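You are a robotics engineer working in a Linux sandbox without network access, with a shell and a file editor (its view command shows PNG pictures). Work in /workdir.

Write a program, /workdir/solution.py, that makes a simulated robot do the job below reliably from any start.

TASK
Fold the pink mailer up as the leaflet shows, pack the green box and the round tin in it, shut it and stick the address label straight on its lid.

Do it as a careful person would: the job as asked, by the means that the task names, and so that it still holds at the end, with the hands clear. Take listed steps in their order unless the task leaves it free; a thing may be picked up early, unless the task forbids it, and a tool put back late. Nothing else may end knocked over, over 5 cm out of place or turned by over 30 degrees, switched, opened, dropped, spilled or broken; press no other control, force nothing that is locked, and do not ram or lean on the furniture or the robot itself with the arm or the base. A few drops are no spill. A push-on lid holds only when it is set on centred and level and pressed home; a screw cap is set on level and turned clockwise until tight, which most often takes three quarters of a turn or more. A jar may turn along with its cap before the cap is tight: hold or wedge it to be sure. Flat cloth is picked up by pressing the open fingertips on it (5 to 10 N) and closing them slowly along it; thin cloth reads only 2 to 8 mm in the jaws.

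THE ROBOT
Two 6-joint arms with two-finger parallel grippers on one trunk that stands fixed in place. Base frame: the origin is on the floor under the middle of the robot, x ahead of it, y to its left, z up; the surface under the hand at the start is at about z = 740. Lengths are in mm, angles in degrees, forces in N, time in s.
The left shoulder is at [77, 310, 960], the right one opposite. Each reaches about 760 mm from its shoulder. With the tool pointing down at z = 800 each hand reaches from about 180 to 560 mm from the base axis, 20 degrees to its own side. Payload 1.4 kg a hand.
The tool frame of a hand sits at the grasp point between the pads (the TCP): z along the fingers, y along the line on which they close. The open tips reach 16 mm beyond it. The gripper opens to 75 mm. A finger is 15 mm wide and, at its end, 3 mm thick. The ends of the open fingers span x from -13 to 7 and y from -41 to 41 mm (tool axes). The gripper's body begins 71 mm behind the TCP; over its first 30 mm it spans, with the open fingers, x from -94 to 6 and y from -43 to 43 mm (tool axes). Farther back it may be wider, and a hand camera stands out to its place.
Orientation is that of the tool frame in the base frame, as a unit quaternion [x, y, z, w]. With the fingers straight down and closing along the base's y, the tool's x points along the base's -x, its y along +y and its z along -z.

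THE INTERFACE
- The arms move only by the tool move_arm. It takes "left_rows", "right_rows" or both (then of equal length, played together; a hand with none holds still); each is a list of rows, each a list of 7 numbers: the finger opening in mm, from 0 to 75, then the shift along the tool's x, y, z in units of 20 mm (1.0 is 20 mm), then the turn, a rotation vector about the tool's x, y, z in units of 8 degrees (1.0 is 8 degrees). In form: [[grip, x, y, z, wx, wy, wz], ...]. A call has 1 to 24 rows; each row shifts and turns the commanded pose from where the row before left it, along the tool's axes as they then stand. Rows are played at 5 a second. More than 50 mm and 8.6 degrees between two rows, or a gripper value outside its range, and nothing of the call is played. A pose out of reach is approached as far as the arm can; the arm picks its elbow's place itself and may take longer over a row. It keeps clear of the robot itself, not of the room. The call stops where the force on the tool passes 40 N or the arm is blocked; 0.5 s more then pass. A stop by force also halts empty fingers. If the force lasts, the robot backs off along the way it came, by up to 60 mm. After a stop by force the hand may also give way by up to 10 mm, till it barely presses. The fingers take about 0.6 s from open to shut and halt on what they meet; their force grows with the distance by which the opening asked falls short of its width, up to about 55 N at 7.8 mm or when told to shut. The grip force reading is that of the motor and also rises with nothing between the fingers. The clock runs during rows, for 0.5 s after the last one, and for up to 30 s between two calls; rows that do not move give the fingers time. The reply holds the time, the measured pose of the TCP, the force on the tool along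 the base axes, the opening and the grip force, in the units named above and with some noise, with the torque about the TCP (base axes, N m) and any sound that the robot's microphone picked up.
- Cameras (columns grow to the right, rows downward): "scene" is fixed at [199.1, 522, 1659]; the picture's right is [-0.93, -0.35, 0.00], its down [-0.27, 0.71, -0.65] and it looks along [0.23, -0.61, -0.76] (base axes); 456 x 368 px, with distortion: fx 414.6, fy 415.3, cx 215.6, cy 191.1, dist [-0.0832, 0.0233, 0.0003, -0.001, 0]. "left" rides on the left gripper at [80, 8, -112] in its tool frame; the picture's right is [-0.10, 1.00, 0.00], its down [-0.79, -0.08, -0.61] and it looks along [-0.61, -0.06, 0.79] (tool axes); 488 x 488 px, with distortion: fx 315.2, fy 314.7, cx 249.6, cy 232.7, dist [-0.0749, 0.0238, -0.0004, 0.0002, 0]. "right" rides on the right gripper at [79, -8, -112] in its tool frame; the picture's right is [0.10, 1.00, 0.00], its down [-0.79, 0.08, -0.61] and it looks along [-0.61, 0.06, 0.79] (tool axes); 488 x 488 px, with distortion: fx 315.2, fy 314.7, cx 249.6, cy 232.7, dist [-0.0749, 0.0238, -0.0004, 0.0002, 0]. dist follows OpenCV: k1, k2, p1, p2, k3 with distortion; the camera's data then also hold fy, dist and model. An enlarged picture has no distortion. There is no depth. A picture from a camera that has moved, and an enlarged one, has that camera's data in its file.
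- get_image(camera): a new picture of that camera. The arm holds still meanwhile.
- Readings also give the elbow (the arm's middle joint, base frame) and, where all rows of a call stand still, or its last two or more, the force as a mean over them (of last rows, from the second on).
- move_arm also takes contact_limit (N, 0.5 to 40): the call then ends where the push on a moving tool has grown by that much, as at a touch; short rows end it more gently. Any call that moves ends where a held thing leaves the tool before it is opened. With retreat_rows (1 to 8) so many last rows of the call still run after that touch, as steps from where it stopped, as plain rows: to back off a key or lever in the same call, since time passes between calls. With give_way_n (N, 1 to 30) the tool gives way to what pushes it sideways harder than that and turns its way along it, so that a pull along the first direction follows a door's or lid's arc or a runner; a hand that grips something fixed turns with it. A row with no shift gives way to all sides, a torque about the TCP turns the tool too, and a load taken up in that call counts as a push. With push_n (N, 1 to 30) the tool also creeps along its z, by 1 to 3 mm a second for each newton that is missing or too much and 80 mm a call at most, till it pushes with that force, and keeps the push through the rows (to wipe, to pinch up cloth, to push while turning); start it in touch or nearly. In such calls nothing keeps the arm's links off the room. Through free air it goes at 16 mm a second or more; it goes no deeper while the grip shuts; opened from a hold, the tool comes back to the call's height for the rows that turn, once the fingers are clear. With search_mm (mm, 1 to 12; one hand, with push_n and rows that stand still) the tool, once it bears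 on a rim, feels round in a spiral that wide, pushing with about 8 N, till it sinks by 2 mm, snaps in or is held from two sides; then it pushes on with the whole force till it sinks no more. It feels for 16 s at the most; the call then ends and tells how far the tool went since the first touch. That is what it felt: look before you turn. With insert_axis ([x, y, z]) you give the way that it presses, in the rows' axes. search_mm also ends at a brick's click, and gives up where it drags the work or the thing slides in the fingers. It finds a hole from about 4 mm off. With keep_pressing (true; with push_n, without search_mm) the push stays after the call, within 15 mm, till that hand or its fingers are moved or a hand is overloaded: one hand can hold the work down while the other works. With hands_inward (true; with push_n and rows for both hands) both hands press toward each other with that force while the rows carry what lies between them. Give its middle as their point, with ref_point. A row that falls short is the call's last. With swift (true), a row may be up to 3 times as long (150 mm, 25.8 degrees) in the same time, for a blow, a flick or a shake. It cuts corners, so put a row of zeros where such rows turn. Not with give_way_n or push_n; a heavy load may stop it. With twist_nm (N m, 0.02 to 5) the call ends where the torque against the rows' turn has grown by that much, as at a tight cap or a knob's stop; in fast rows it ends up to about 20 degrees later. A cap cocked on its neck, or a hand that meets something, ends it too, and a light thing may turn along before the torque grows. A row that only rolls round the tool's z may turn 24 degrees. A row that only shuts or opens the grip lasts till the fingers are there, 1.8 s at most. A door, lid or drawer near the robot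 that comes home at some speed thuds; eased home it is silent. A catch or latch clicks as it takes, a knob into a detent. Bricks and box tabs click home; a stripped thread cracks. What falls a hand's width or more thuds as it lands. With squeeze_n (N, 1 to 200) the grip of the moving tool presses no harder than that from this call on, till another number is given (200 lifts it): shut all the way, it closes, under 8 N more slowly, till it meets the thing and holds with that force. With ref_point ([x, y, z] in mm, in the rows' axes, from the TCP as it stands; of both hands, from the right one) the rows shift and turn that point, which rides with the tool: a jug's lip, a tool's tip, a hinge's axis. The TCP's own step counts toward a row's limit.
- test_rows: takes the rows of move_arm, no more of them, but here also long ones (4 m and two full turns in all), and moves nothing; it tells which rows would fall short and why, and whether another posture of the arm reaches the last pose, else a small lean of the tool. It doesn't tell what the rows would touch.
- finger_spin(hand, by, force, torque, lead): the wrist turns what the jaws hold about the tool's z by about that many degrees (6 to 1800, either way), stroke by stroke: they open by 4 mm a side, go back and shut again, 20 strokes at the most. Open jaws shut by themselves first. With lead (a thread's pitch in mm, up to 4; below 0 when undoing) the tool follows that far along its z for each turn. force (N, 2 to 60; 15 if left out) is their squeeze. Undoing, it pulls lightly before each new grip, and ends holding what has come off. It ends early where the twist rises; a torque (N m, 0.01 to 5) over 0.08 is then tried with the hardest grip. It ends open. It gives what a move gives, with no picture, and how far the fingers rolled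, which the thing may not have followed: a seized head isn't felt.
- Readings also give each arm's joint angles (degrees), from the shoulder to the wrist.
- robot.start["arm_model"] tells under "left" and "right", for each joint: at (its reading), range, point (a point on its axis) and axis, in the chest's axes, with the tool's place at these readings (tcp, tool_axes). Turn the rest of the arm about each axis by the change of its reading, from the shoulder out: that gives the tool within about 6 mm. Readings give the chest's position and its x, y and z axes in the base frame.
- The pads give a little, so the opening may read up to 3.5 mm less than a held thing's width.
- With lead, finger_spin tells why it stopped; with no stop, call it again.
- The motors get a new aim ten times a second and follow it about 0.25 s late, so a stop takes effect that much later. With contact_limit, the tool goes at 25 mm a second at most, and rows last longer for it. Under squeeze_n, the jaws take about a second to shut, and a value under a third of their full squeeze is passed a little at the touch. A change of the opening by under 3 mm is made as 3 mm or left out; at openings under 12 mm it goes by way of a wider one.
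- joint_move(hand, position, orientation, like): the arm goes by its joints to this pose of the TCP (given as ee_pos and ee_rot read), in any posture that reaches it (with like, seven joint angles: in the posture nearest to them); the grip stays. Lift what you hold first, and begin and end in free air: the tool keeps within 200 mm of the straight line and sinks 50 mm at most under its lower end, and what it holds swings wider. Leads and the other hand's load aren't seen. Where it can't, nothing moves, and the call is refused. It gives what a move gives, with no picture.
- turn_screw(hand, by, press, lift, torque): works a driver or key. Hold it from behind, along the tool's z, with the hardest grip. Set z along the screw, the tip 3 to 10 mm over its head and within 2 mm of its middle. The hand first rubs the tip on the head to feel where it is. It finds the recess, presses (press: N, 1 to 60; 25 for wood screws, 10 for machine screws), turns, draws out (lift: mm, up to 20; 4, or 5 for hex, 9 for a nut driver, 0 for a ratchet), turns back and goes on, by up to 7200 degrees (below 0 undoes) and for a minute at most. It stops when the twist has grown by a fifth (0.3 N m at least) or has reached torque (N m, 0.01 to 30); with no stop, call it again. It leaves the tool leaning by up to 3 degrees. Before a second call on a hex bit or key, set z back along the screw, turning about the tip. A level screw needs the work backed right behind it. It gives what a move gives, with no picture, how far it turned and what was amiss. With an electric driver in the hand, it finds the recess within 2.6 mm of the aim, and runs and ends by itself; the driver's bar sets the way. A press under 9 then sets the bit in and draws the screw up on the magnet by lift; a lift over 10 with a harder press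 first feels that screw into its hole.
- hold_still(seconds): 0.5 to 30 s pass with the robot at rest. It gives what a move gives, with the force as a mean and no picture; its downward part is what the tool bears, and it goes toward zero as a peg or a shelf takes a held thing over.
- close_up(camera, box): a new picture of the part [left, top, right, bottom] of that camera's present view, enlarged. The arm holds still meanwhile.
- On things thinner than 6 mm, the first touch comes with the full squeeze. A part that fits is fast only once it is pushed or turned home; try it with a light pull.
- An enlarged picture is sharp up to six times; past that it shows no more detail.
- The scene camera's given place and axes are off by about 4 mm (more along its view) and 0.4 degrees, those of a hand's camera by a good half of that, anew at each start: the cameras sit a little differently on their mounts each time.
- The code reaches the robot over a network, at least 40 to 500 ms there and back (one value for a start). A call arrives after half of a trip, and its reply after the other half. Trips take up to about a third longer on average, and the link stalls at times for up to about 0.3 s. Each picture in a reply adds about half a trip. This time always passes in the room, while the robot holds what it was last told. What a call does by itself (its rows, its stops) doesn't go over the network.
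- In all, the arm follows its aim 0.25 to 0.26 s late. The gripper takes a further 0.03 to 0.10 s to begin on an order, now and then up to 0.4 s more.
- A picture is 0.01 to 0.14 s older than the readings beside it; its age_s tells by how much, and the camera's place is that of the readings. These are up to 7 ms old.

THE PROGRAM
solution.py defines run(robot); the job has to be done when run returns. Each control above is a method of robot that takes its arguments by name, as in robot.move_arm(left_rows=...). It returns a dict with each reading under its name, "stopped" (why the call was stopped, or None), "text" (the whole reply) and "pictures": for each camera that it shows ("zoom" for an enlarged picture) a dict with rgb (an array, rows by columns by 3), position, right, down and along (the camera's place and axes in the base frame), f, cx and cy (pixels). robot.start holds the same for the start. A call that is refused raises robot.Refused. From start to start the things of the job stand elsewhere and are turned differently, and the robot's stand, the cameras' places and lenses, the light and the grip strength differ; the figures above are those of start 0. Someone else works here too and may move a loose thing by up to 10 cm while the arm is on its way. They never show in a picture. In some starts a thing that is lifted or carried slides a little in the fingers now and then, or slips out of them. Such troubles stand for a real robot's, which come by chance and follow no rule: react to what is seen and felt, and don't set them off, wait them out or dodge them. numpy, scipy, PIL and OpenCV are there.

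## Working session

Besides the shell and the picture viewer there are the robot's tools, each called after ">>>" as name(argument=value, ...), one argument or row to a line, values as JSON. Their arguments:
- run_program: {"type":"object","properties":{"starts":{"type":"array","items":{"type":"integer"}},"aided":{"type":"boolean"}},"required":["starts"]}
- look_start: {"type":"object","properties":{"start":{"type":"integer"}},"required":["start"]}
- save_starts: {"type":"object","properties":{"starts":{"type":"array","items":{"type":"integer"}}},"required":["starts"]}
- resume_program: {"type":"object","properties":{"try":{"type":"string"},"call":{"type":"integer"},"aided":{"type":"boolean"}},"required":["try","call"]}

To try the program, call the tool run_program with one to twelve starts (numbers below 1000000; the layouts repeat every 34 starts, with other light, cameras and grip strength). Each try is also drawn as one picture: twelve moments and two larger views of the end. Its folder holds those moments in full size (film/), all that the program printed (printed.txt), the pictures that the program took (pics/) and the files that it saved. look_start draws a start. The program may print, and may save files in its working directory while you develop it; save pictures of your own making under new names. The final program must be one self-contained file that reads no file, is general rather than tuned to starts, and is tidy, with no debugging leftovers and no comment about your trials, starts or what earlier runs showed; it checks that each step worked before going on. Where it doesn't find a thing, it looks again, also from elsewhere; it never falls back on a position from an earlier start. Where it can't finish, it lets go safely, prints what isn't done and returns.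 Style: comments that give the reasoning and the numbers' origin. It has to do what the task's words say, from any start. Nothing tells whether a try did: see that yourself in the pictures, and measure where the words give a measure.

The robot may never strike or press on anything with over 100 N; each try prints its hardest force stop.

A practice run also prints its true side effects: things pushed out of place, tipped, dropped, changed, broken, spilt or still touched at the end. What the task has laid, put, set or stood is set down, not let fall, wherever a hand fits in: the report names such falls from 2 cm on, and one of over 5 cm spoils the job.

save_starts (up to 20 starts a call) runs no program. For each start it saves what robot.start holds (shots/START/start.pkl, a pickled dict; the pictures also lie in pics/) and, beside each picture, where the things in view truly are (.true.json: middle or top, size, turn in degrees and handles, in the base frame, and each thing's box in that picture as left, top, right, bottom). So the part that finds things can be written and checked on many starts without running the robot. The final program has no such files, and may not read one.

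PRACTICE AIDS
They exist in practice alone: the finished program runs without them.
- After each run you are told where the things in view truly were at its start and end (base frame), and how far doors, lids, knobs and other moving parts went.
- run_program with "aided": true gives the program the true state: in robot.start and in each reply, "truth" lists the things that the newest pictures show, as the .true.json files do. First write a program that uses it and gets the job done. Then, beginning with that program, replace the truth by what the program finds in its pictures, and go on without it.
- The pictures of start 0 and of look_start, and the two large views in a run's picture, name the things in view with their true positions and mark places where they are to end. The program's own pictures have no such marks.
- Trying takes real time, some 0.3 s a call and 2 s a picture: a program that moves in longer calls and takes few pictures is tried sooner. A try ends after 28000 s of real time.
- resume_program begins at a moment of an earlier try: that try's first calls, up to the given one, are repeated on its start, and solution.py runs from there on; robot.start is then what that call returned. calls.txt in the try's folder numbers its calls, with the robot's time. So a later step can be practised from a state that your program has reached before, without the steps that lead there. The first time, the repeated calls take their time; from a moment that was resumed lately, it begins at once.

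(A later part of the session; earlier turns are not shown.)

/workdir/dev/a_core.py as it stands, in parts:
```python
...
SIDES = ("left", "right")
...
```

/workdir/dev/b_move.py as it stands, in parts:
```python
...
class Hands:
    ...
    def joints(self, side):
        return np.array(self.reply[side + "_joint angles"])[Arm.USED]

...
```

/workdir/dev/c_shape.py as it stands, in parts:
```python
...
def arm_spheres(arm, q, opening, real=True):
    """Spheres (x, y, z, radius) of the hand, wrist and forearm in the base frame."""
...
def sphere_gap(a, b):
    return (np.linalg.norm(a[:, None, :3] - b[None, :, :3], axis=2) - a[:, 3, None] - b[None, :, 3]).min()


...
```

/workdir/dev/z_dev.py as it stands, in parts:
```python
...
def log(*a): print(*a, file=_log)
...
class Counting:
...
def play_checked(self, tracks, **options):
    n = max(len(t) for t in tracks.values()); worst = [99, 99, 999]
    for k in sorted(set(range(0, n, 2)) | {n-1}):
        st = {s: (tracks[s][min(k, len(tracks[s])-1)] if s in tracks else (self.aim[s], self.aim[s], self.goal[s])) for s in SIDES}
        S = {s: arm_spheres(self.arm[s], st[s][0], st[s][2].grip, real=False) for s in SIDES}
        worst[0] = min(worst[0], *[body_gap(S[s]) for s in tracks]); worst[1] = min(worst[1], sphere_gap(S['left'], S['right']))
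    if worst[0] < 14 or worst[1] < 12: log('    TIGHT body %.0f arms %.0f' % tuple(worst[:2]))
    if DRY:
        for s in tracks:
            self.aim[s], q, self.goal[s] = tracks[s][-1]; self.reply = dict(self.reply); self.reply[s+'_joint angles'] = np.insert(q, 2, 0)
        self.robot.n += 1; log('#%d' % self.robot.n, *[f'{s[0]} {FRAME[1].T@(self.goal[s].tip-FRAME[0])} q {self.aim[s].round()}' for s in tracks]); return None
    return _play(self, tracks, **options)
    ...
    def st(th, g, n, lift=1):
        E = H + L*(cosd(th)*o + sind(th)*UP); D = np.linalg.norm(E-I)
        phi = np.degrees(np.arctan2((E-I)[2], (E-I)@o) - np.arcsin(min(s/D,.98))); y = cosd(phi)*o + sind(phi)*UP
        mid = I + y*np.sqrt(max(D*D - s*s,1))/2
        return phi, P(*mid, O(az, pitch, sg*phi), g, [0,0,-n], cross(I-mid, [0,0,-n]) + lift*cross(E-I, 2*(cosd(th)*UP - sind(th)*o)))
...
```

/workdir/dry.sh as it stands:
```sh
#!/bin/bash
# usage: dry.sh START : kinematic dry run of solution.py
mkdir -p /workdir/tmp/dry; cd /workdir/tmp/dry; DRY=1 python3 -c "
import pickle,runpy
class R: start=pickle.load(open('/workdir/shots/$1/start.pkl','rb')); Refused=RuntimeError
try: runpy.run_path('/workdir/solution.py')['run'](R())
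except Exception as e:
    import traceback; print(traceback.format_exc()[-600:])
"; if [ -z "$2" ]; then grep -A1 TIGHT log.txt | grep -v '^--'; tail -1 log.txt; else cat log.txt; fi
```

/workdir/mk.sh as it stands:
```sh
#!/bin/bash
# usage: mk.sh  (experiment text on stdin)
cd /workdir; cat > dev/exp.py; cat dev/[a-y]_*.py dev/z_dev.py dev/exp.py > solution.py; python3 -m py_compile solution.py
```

View /workdir/tmp/a.png

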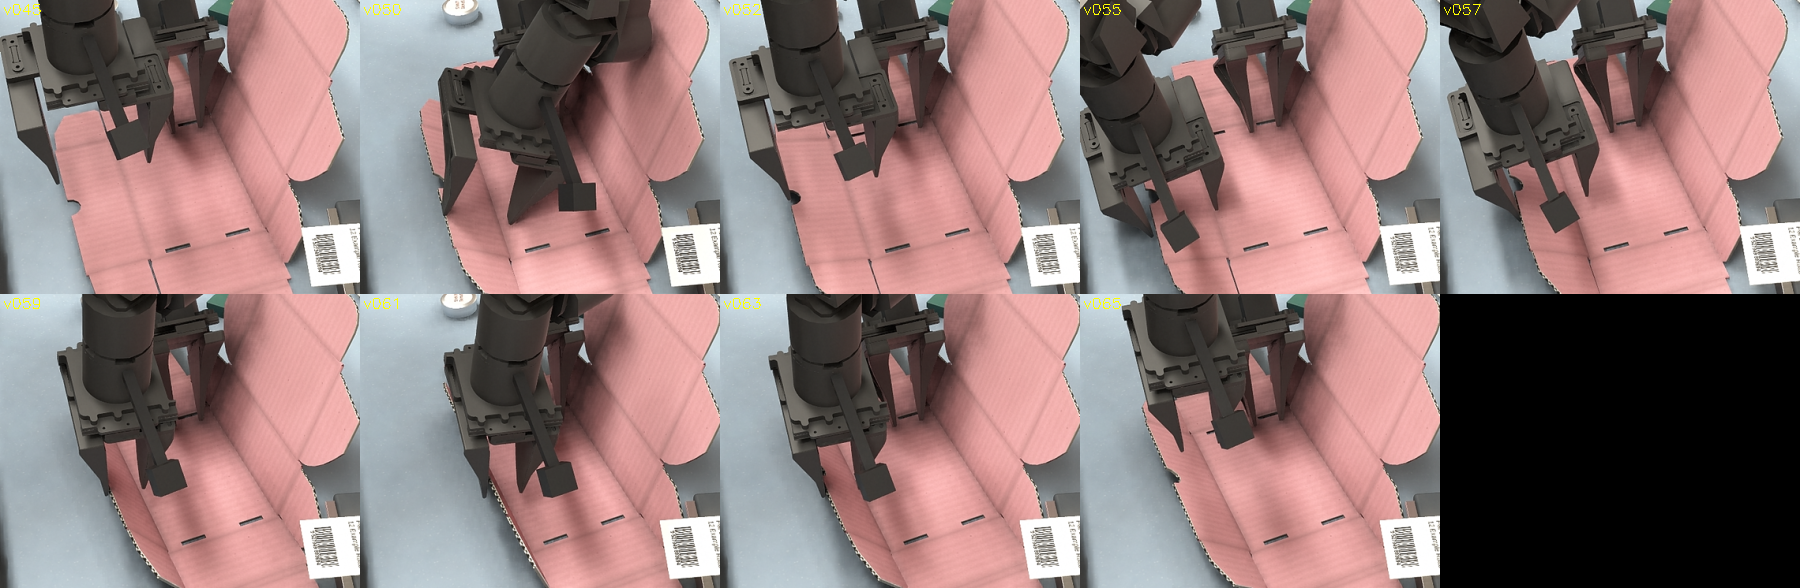

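View /workdir/runs/036_start5/film.png

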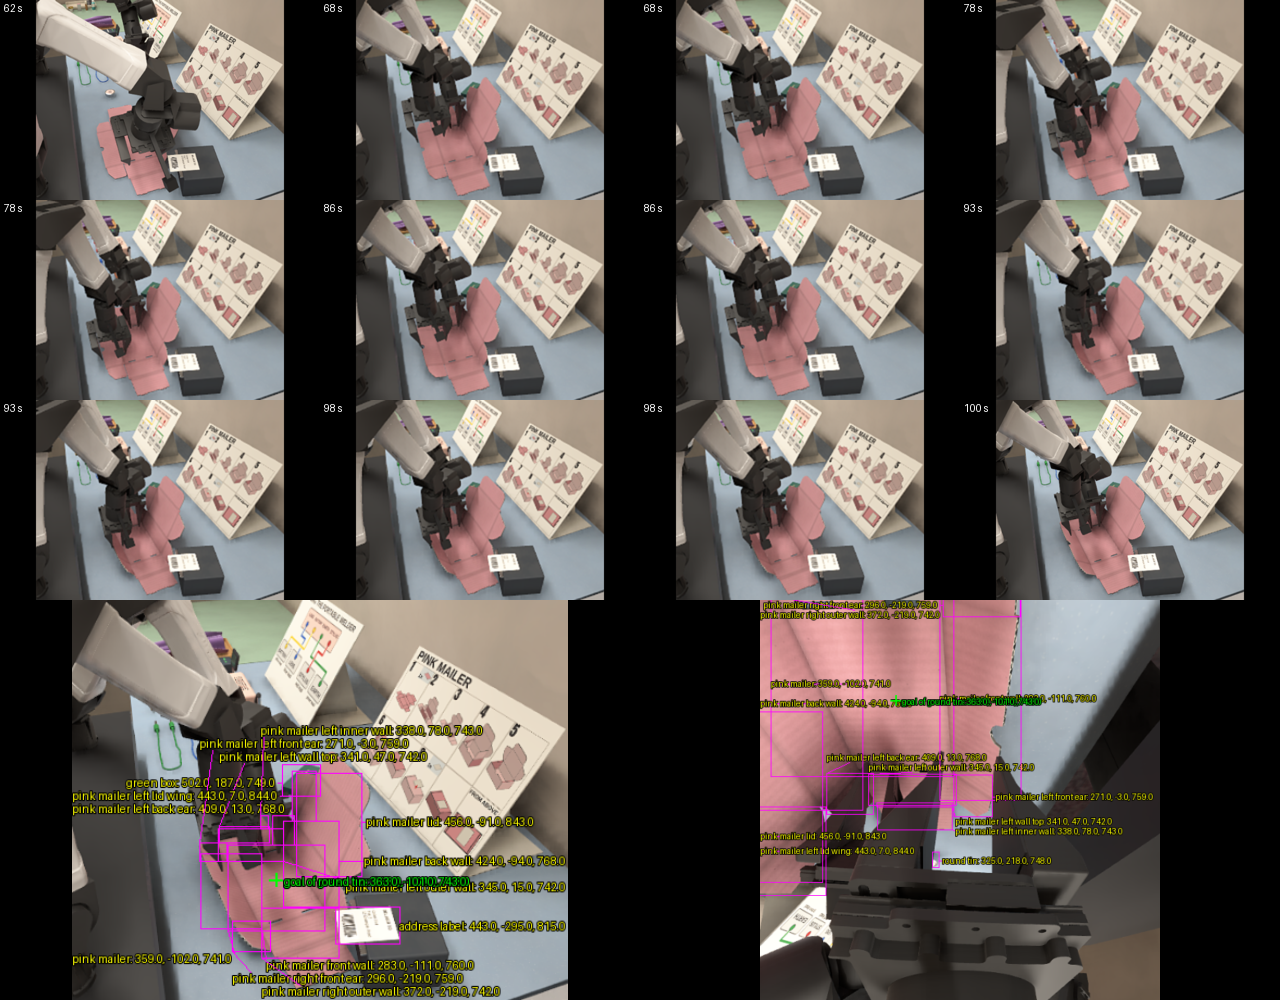

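```bash
cd /workdir && python3 - <<'E'
s=open('dev/z_dev.py').read()
s=s.replace("(self.aim[s], self.aim[s], self.goal[s])) for s in SIDES}","(self.aim[s], self.joints(s), self.goal[s])) for s in SIDES}")
s=s.replace("""    if worst[0] < 14 or worst[1] < 12: log('    TIGHT body %.0f arms %.0f' % tuple(worst[:2]))""","""        S = {s: arm_spheres(self.arm[s], st[s][1], st[s][2].grip) for s in SIDES}; worst[2] = min(worst[2], sphere_gap(S['left'], S['right']))
    if worst[0] < 14 or worst[1] < 12 or worst[2] < 25: log('    TIGHT body %.0f arms %.0f real %.0f' % tuple(worst))""")
open('dev/z_dev.py','w').write(s)
E
./mk.sh < tmp/e.py; ./dry.sh 5 all | cut -c1-150
```

```text
    TIGHT body 72 arms 9 real 32
#43 l [22. 66. 12.] q [ 40.  35. 117.  -9.  59. -37.] r [-79. -55.  90.] q [ 41.   3. 131.  37.  86. -53.]
#44 l [22. 66. -2.] q [ 41.  44. 121.   1.  67. -37.]
    TIGHT body 48 arms 58 real 25
#45 r [-79.  -45.   10.8] q [ 43.  17. 138.  14.  88. -50.]
#46 r [-79.  -45.   -2.2] q [ 43.  24. 141.  14.  84. -50.]
#47 r [-79.  -45.   -2.2] q [ 43.  24. 141.  14.  84. -50.]
    TIGHT body 35 arms 48 real 13
#48 r [-70.4 -45.   17.8] q [ 32.  44. 108.  44.  73. -66.]
    NEAR R lid:1 tuck:2 
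    TIGHT body 23 arms 48 real 13
#49 r [-70.4 -45.   60. ] q [ 42.   9. 133.  28.  88. -52.]
SAVED s0 call 49
#50 r [-85.2 -35.   15.1] q [ 49.  10. 150.  -1.  93. -46.]
#51 r [-85.2 -35.    3.1] q [ 49.  13. 150.  -5.  93. -46.]
#52 r [-67.9 -35.   25.3] q [ 44.  10. 144.   3.  92. -50.]
    TIGHT body 74 arms 54 real 23
#53 r [-40.4 -35.   45.9] q [ 36.  15. 128.  21.  84. -57.]
    TIGHT body 99 arms 50 real 22
#54 r [ -5.8 -35.   31.1] q [ 33.  24. 122.  20.  83. -61.]
    NEAR L front:5 left front ear:4 
    TIGHT body 91 arms 50 real 22
#55 r [-60. -35.  42.] q [ 39.  13. 133.  22.  82. -54.]
#56 r [-60. -35.  92.] q [ 39.   6. 128.  35.  82. -54.]
SAVED s1 call 56
```

```bash
cd /workdir && ls && ls dev tmp | head -100 && wc -l dev/*.py && cat mk.sh dry.sh last.sh
```

```text
__pycache__
dev
dry.sh
last.sh
mk.sh
pics
runs
shots
solution.py
start0
tmp
dev:
a_core.py
b_move.py
base0.py
c_shape.py
cal14.pkl
cal5.pkl
d_model.py
exp.py
h_fold.py
kin0.py
vis0.py
z_dev.py

tmp:
a.png
b.png
cal.py
dry
e.py
fit.py
geo.py
lay.pkl
lay.py
m0.png
m1.png
m2.png
maps.py
mkcal.py
mont.py
pre.py
rect.png
rect.py
res14.pkl
res5.pkl
s0.png
t.py
tab.py
  135 dev/a_core.py
  108 dev/b_move.py
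   37 dev/base0.py
   41 dev/c_shape.py
   78 dev/d_model.py
   19 dev/exp.py
   97 dev/h_fold.py
   28 dev/kin0.py
   24 dev/vis0.py
  206 dev/z_dev.py
  773 total
#!/bin/bash
# usage: mk.sh  (experiment text on stdin)
cd /workdir; cat > dev/exp.py; cat dev/[a-y]_*.py dev/z_dev.py dev/exp.py > solution.py; python3 -m py_compile solution.py
#!/bin/bash
# usage: dry.sh START : kinematic dry run of solution.py
mkdir -p /workdir/tmp/dry; cd /workdir/tmp/dry; DRY=1 python3 -c "
import pickle,runpy
class R: start=pickle.load(open('/workdir/shots/$1/start.pkl','rb')); Refused=RuntimeError
try: runpy.run_path('/workdir/solution.py')['run'](R())
except Exception as e:
    import traceback; print(traceback.format_exc()[-600:])
"; if [ -z "$2" ]; then grep -A1 TIGHT log.txt | grep -v '^--'; tail -1 log.txt; else cat log.txt; fi
#!/bin/bash
# usage: last.sh [cols width] : print log of newest run, montage of its v*.png into tmp/a.png
cd /workdir; d=$(ls -dt runs/*/ | head -1); echo $d; tail -${3:-60} $d/log.txt; ls $d/v*.png >/dev/null 2>&1 && python3 tmp/mont.py tmp/a.png ${1:-4} ${2:-400} $d/v*.png; date +%T
```

```bash
cd /workdir && cat dev/a_core.py dev/b_move.py dev/c_shape.py
```

```text
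import cv2
import numpy as np
from scipy.ndimage import map_coordinates
from scipy.optimize import least_squares
from scipy.spatial.transform import Rotation

SIDES = ("left", "right")
UP = np.array([0.0, 0.0, 1.0])
DOWN = np.diag([-1.0, 1.0, -1.0])  # fingers straight down, closing along y
TIP = 16.0  # the fingertips reach this far beyond the TCP


class Failed(Exception):
    """A step that cannot be finished; the text says what is left undone."""


def vec(*x):
    return np.array(x, float)


def unit(v):
    v = np.asarray(v, float)
    return v / np.linalg.norm(v, axis=-1, keepdims=True)


def cross(a, b):
    a, b = np.asarray(a, float), np.asarray(b, float)
    return a[..., [1, 2, 0]] * b[..., [2, 0, 1]] - a[..., [2, 0, 1]] * b[..., [1, 2, 0]]


def turn(rotvec):
    """Rotation matrix of a rotation vector in degrees."""
    return cv2.Rodrigues(np.radians(np.asarray(rotvec, float)))[0]


def turn_of(R):
    return Rotation.from_matrix(R).as_rotvec(degrees=True)


def rx(a):
    return turn([a, 0, 0])


def ry(a):
    return turn([0, a, 0])


def rz(a):
    return turn([0, 0, a])


def sind(a):
    return np.sin(np.radians(a))


def cosd(a):
    return np.cos(np.radians(a))


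def axes(z, x):
    """Tool orientation with the fingers along z and the camera's side as near to x as can be."""
    z = unit(z)
    x = unit(np.asarray(x, float) - np.dot(x, z) * z)
    return np.array([x, cross(z, x), z]).T


def blend(a, b, f):
    """The pose (point, orientation) that lies the share f of the way from a to b."""
    return a[0] + (b[0] - a[0]) * f, a[1] @ turn(turn_of(a[1].T @ b[1]) * f)


class Arm:
    """One arm's kinematics: as the motors read it, and as it truly stands."""

    USED = [0, 1, 3, 4, 5, 6]  # the third of the seven listed joints does not move
    # The errors that calibration finds, with the spread expected of each: joint zeros (degrees),
    # sag (degrees per N m of gravity), play towards the side that gravity pulls to (degrees),
    # the mount's tilt and shift, and the camera's turn and shift on the gripper.
    SPREAD = np.r_[[1.5] * 3, [3.5] * 3, 0.01, 0.06, 0.1, 0.15, 0.15, 0.01, [0.03] * 3, [0.1] * 3,
                   0.4, 0.5, 0.1, [10.0] * 3, [0.25] * 3, [2.0] * 3]
    USUAL = np.r_[[0.0] * 6, 0.0, 0.03, 0.05, 0.25, 0.2, 0.0, [0.0] * 3, [0.1] * 3,
                  0.0, -0.7, 0.0, [0.0] * 9]

    def __init__(self, start, side):
        model, chest = start["arm_model"][side], np.array(start["chest position"], float)
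        self.side = side
        self.at = np.array(model["at"])[self.USED]
        self.range = np.array(model["range"])[self.USED]
        self.points = np.array(model["point"])[self.USED] + chest
        self.axes = unit(np.array(model["axis"])[self.USED])
        self.tcp = np.array(model["tcp"]) + chest
        self.tool = Rotation.from_matrix(np.array(model["tool_axes"]).T).as_matrix()
        self.errors = self.USUAL.copy()

    def chain(self, q):
        """TCP, tool axes, and each joint's point and axis at the joint readings q."""
        R, t, points, dirs = np.eye(3), np.zeros(3), [], []
        for point, axis, angle in zip(self.points, self.axes, q - self.at):
            points.append(R @ point + t)
            dirs.append(R @ axis)
            R = R @ turn(axis * angle)
            t = points[-1] - R @ point
        return R @ self.tcp + t, R @ self.tool, np.array(points), np.array(dirs)

    def gravity(self, q):
        """Joint torques (N m) of rough link masses; calibration scales them."""
        p, R, P, A = self.chain(q)
        at = np.array([P[0], (P[1] + P[2]) / 2, (P[2] + P[3]) / 2, (P[3] + P[4]) / 2, P[5],
                       p + R @ [-38, 0, -100]])
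        weight = 9.81e-3 * vec(0, 1.3, 1.0, 0.45, 0.4, 0.7)
        lever = np.cumsum((at * weight[:, None])[::-1], 0)[::-1] - P * np.cumsum(weight[::-1])[::-1, None]
        return (A * cross(lever, -UP)).sum(1)

    def real(self, q, errors=None, load=None):
        """Like chain, with the calibrated errors."""
        e = self.errors if errors is None else errors
        load = self.gravity(q) if load is None else load
        p, R, P, A = self.chain(q + e[:6] + e[6:12] * load + e[12:18] * np.tanh(load / 0.05))
        Q = turn(e[18:21])
        t = self.points[0] + e[21:24] - Q @ self.points[0]
        return Q @ p + t, Q @ R, P @ Q.T + t, A @ Q.T

    def solve(self, p, R, q, real=True):
        """Joint readings near q for this TCP pose, and their margin to the stops (< 0: no reach)."""
        for _ in range(40):
            p1, R1, P, A = self.real(q) if real else self.chain(q)
            miss = np.r_[p - p1, 200 * np.radians(turn_of(R @ R1.T))]
            if np.abs(miss).max() < 0.05:
                break
            J = np.vstack([cross(A, p1 - P).T, 200 * A.T])
            step = np.degrees(np.linalg.solve(J.T @ J + 25 * np.eye(6), J.T @ miss))
            q = q + step * min(1.0, 20 / np.abs(step).max())
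        if np.abs(miss).max() > 0.5:
            return q, -np.abs(miss).max()
        return q, min((q - self.range[:, 0]).min(), (self.range[:, 1] - q).min())


# Joint stiffness (N m per radian), from the joints' lag under a measured push.
STIFFNESS = vec(80, 80, 80, 10, 10, 10)


def tip_of(p, R):
    return p + TIP * R[:, 2]


class At:
    """A point of a hand's way: the middle between the fingertips, the tool's axes, the opening
    and the force that the fingertips are to exert. Axes and opening stay if left out."""

    def __init__(self, tip, R=None, grip=None, push=(0, 0, 0), twist=(0, 0, 0)):
        self.tip, self.R, self.grip = np.array(tip, float), R, grip
        self.push, self.twist = np.array(push, float), np.array(twist, float)


class Hands:
    """Moves both hands in true (calibrated) coordinates."""

    def __init__(self, robot):
        self.robot = robot
        self.reply = robot.start
        self.arm = {s: Arm(robot.start, s) for s in SIDES}
        self.aim = {s: self.joints(s) for s in SIDES}  # the joint angles last commanded
        self.goal = {s: At(*self.pose(s), self.width(s)) for s in SIDES}  # what they stand for

    def joints(self, side):
        return np.array(self.reply[side + "_joint angles"])[Arm.USED]

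    def pose(self, side):
        p, R = self.arm[side].real(self.joints(side))[:2]
        return tip_of(p, R), R

    def force(self, side):
        return np.array(self.reply[side + "_contact_force"], float)

    def width(self, side):
        return float(self.reply[side + "_width"])

    def anchor(self, side):
        """Rows are steps from the last command, which is unknown at first and after a stop;
        a joint move to where the hand stands makes it known again."""
        q = self.joints(side)
        p, R = self.arm[side].chain(q)[:2]
        self.aim[side], self.goal[side] = q, At(*self.pose(side), self.goal[side].grip)
        try:
            self.reply = self.robot.joint_move(hand=side, position=p.tolist(),
                                               orientation=Rotation.from_matrix(R).as_quat().tolist(),
                                               like=np.insert(q, 2, 0.0).tolist())
        except self.robot.Refused:  # a stop has set the command to the measured pose anyway
            pass

    def track(self, side, way, speed):
        """One (command, joints at rest, way point) for each row along a list of At."""
        arm, here, out = self.arm[side], self.goal[side], []
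        q = self.aim[side]
        for goal in way:
            R = here.R if goal.R is None else goal.R
            grip = here.grip if goal.grip is None else goal.grip
            # A newton moves the command by up to 7 mm, so the push is ramped as well.
            steps = max(np.linalg.norm(goal.tip - here.tip) / (0.2 * speed), 1,
                        np.linalg.norm(turn_of(here.R.T @ R)) / 7, np.linalg.norm(goal.push - here.push) / 2.5)
            n = int(np.ceil(steps - 1e-3))
            for f in np.arange(1, n + 1) / n:
                at = At(*blend((here.tip, here.R), (goal.tip, R), f), here.grip + (grip - here.grip) * f,
                        here.push + (goal.push - here.push) * f, here.twist + (goal.twist - here.twist) * f)
                q, margin = arm.solve(at.tip - TIP * at.R[:, 2], at.R, q)
                if margin < 0.5:
                    raise Failed(f"the {side} arm cannot reach {np.round(at.tip)} ({np.round(q)})")
                P, A = arm.real(q)[2:]
                lead = np.degrees((cross(A, at.tip - P) @ at.push + A @ at.twist) / 1000 / STIFFNESS)
                out.append((q + lead, q, at))
            here = at
        return out

    def play(self, tracks, **options):
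        """Plays the tracks of one or both hands together. Returns why it was stopped, or None."""
        length = max(len(t) for t in tracks.values())
        tracks = {s: t + [t[-1]] * (length - len(t)) for s, t in tracks.items()}
        for first in range(0, length, 24):
            rows = {}
            for side, track in tracks.items():
                p0, R0 = self.arm[side].chain(self.aim[side])[:2]
                rows[side + "_rows"] = []
                for aim, _, at in track[first:first + 24]:
                    p, R = self.arm[side].chain(aim)[:2]
                    rows[side + "_rows"].append([float(at.grip), *(R0.T @ (p - p0) / 20), *(turn_of(R0.T @ R) / 8)])
                    p0, R0 = p, R
                self.aim[side], self.goal[side] = aim, at
            # Swift rows may be longer, which a push's ramp on top of a full step needs.
            swift = any(np.linalg.norm(r[1:4]) > 2.45 or np.linalg.norm(r[4:]) > 1.06 for t in rows.values() for r in t)
            self.reply = self.robot.move_arm(**rows, **options, **({"swift": True} if swift else {}))
            self.trace(tracks)
            why = self.reply["stopped"] or ("out of reach" if "out of reach" in self.reply["text"] else None)
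            if why:
                for side in tracks:
                    self.anchor(side)
                return why
        return None

    def move(self, speed=120, options=None, **ways):
        return self.play({s: self.track(s, w, speed) for s, w in ways.items()}, **(options or {}))

    def trace(self, sides):
        pass


def hand_spheres(opening):
    """The gripper as spheres (x, y, z, radius) in tool axes, from its given size and its outline."""
    out = []
    for z, back, thick in ((12, -7, 3), (4, -14, 4), (-6, -23, 5.5), (-18, -33, 8), (-30, -44, 12),
                           (-43, -58, 17), (-57, -90, 23)):
        r = max(thick / 2, 2.5)
        for x in np.linspace(6 - r, back + r, int((6 - back) / max(1.6 * r, 9)) + 1):
            out += [(x, s * (opening + thick) / 2, z, r) for s in (-1, 1)]
    out += [(x, y, -77, 11) for x in np.linspace(-84, -4, 5) for y in np.linspace(-33, 33, 4)]
    out += [(-44, 0, z, 30) for z in (-105, -130, -155, -180)] + [(-84, 0, -97, 15)]
    out += [(x, 0, -122, 7) for x in (0, 15, 30, 45, 60)] + [(88, 0, -120, 17)]
    return np.array(out, float)


def arm_spheres(arm, q, opening, real=True):
    """Spheres (x, y, z, radius) of the hand, wrist and forearm in the base frame."""
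    p, R, P, A = arm.real(q) if real else arm.chain(q)
    hand = hand_spheres(opening)
    hand[:, :3] = hand[:, :3] @ R.T + p
    wrist = p + R @ [-44, 0, -167]
    out = unit(P[4] - wrist)
    out = A[4] * np.sign(A[4] @ out)
    across = unit(cross(A[2], P[3] - P[2]))
    across *= np.sign(across[2]) or 1
    links = [(*(wrist + out * d), 34) for d in (50, 68)]
    links += [(*((wrist + out * 55) * (1 - f) + (P[3] + out * 25) * f), 26) for f in (0.5, 0.9)]
    links += [(*(P[3] + A[3] * d), 34) for d in (-12, 12)]
    links += [(*(P[2] * (1 - f) + P[3] * f + across * 45 * (1 - f)), 36) for f in np.linspace(0.1, 0.85, 6)]
    return np.vstack([hand, links])


def sphere_gap(a, b):
    return (np.linalg.norm(a[:, None, :3] - b[None, :, :3], axis=2) - a[:, 3, None] - b[None, :, 3]).min()


def body_gap(spheres):
    """Gap to the robot's own stand: solid for x < 155 and z < 852, as test_rows reports it."""
    d = spheres[:, [0, 2]] - [155, 852]
    return (np.linalg.norm(np.maximum(d, 0), axis=1) + np.minimum(d.max(1), 0) - spheres[:, 3]).min()
```

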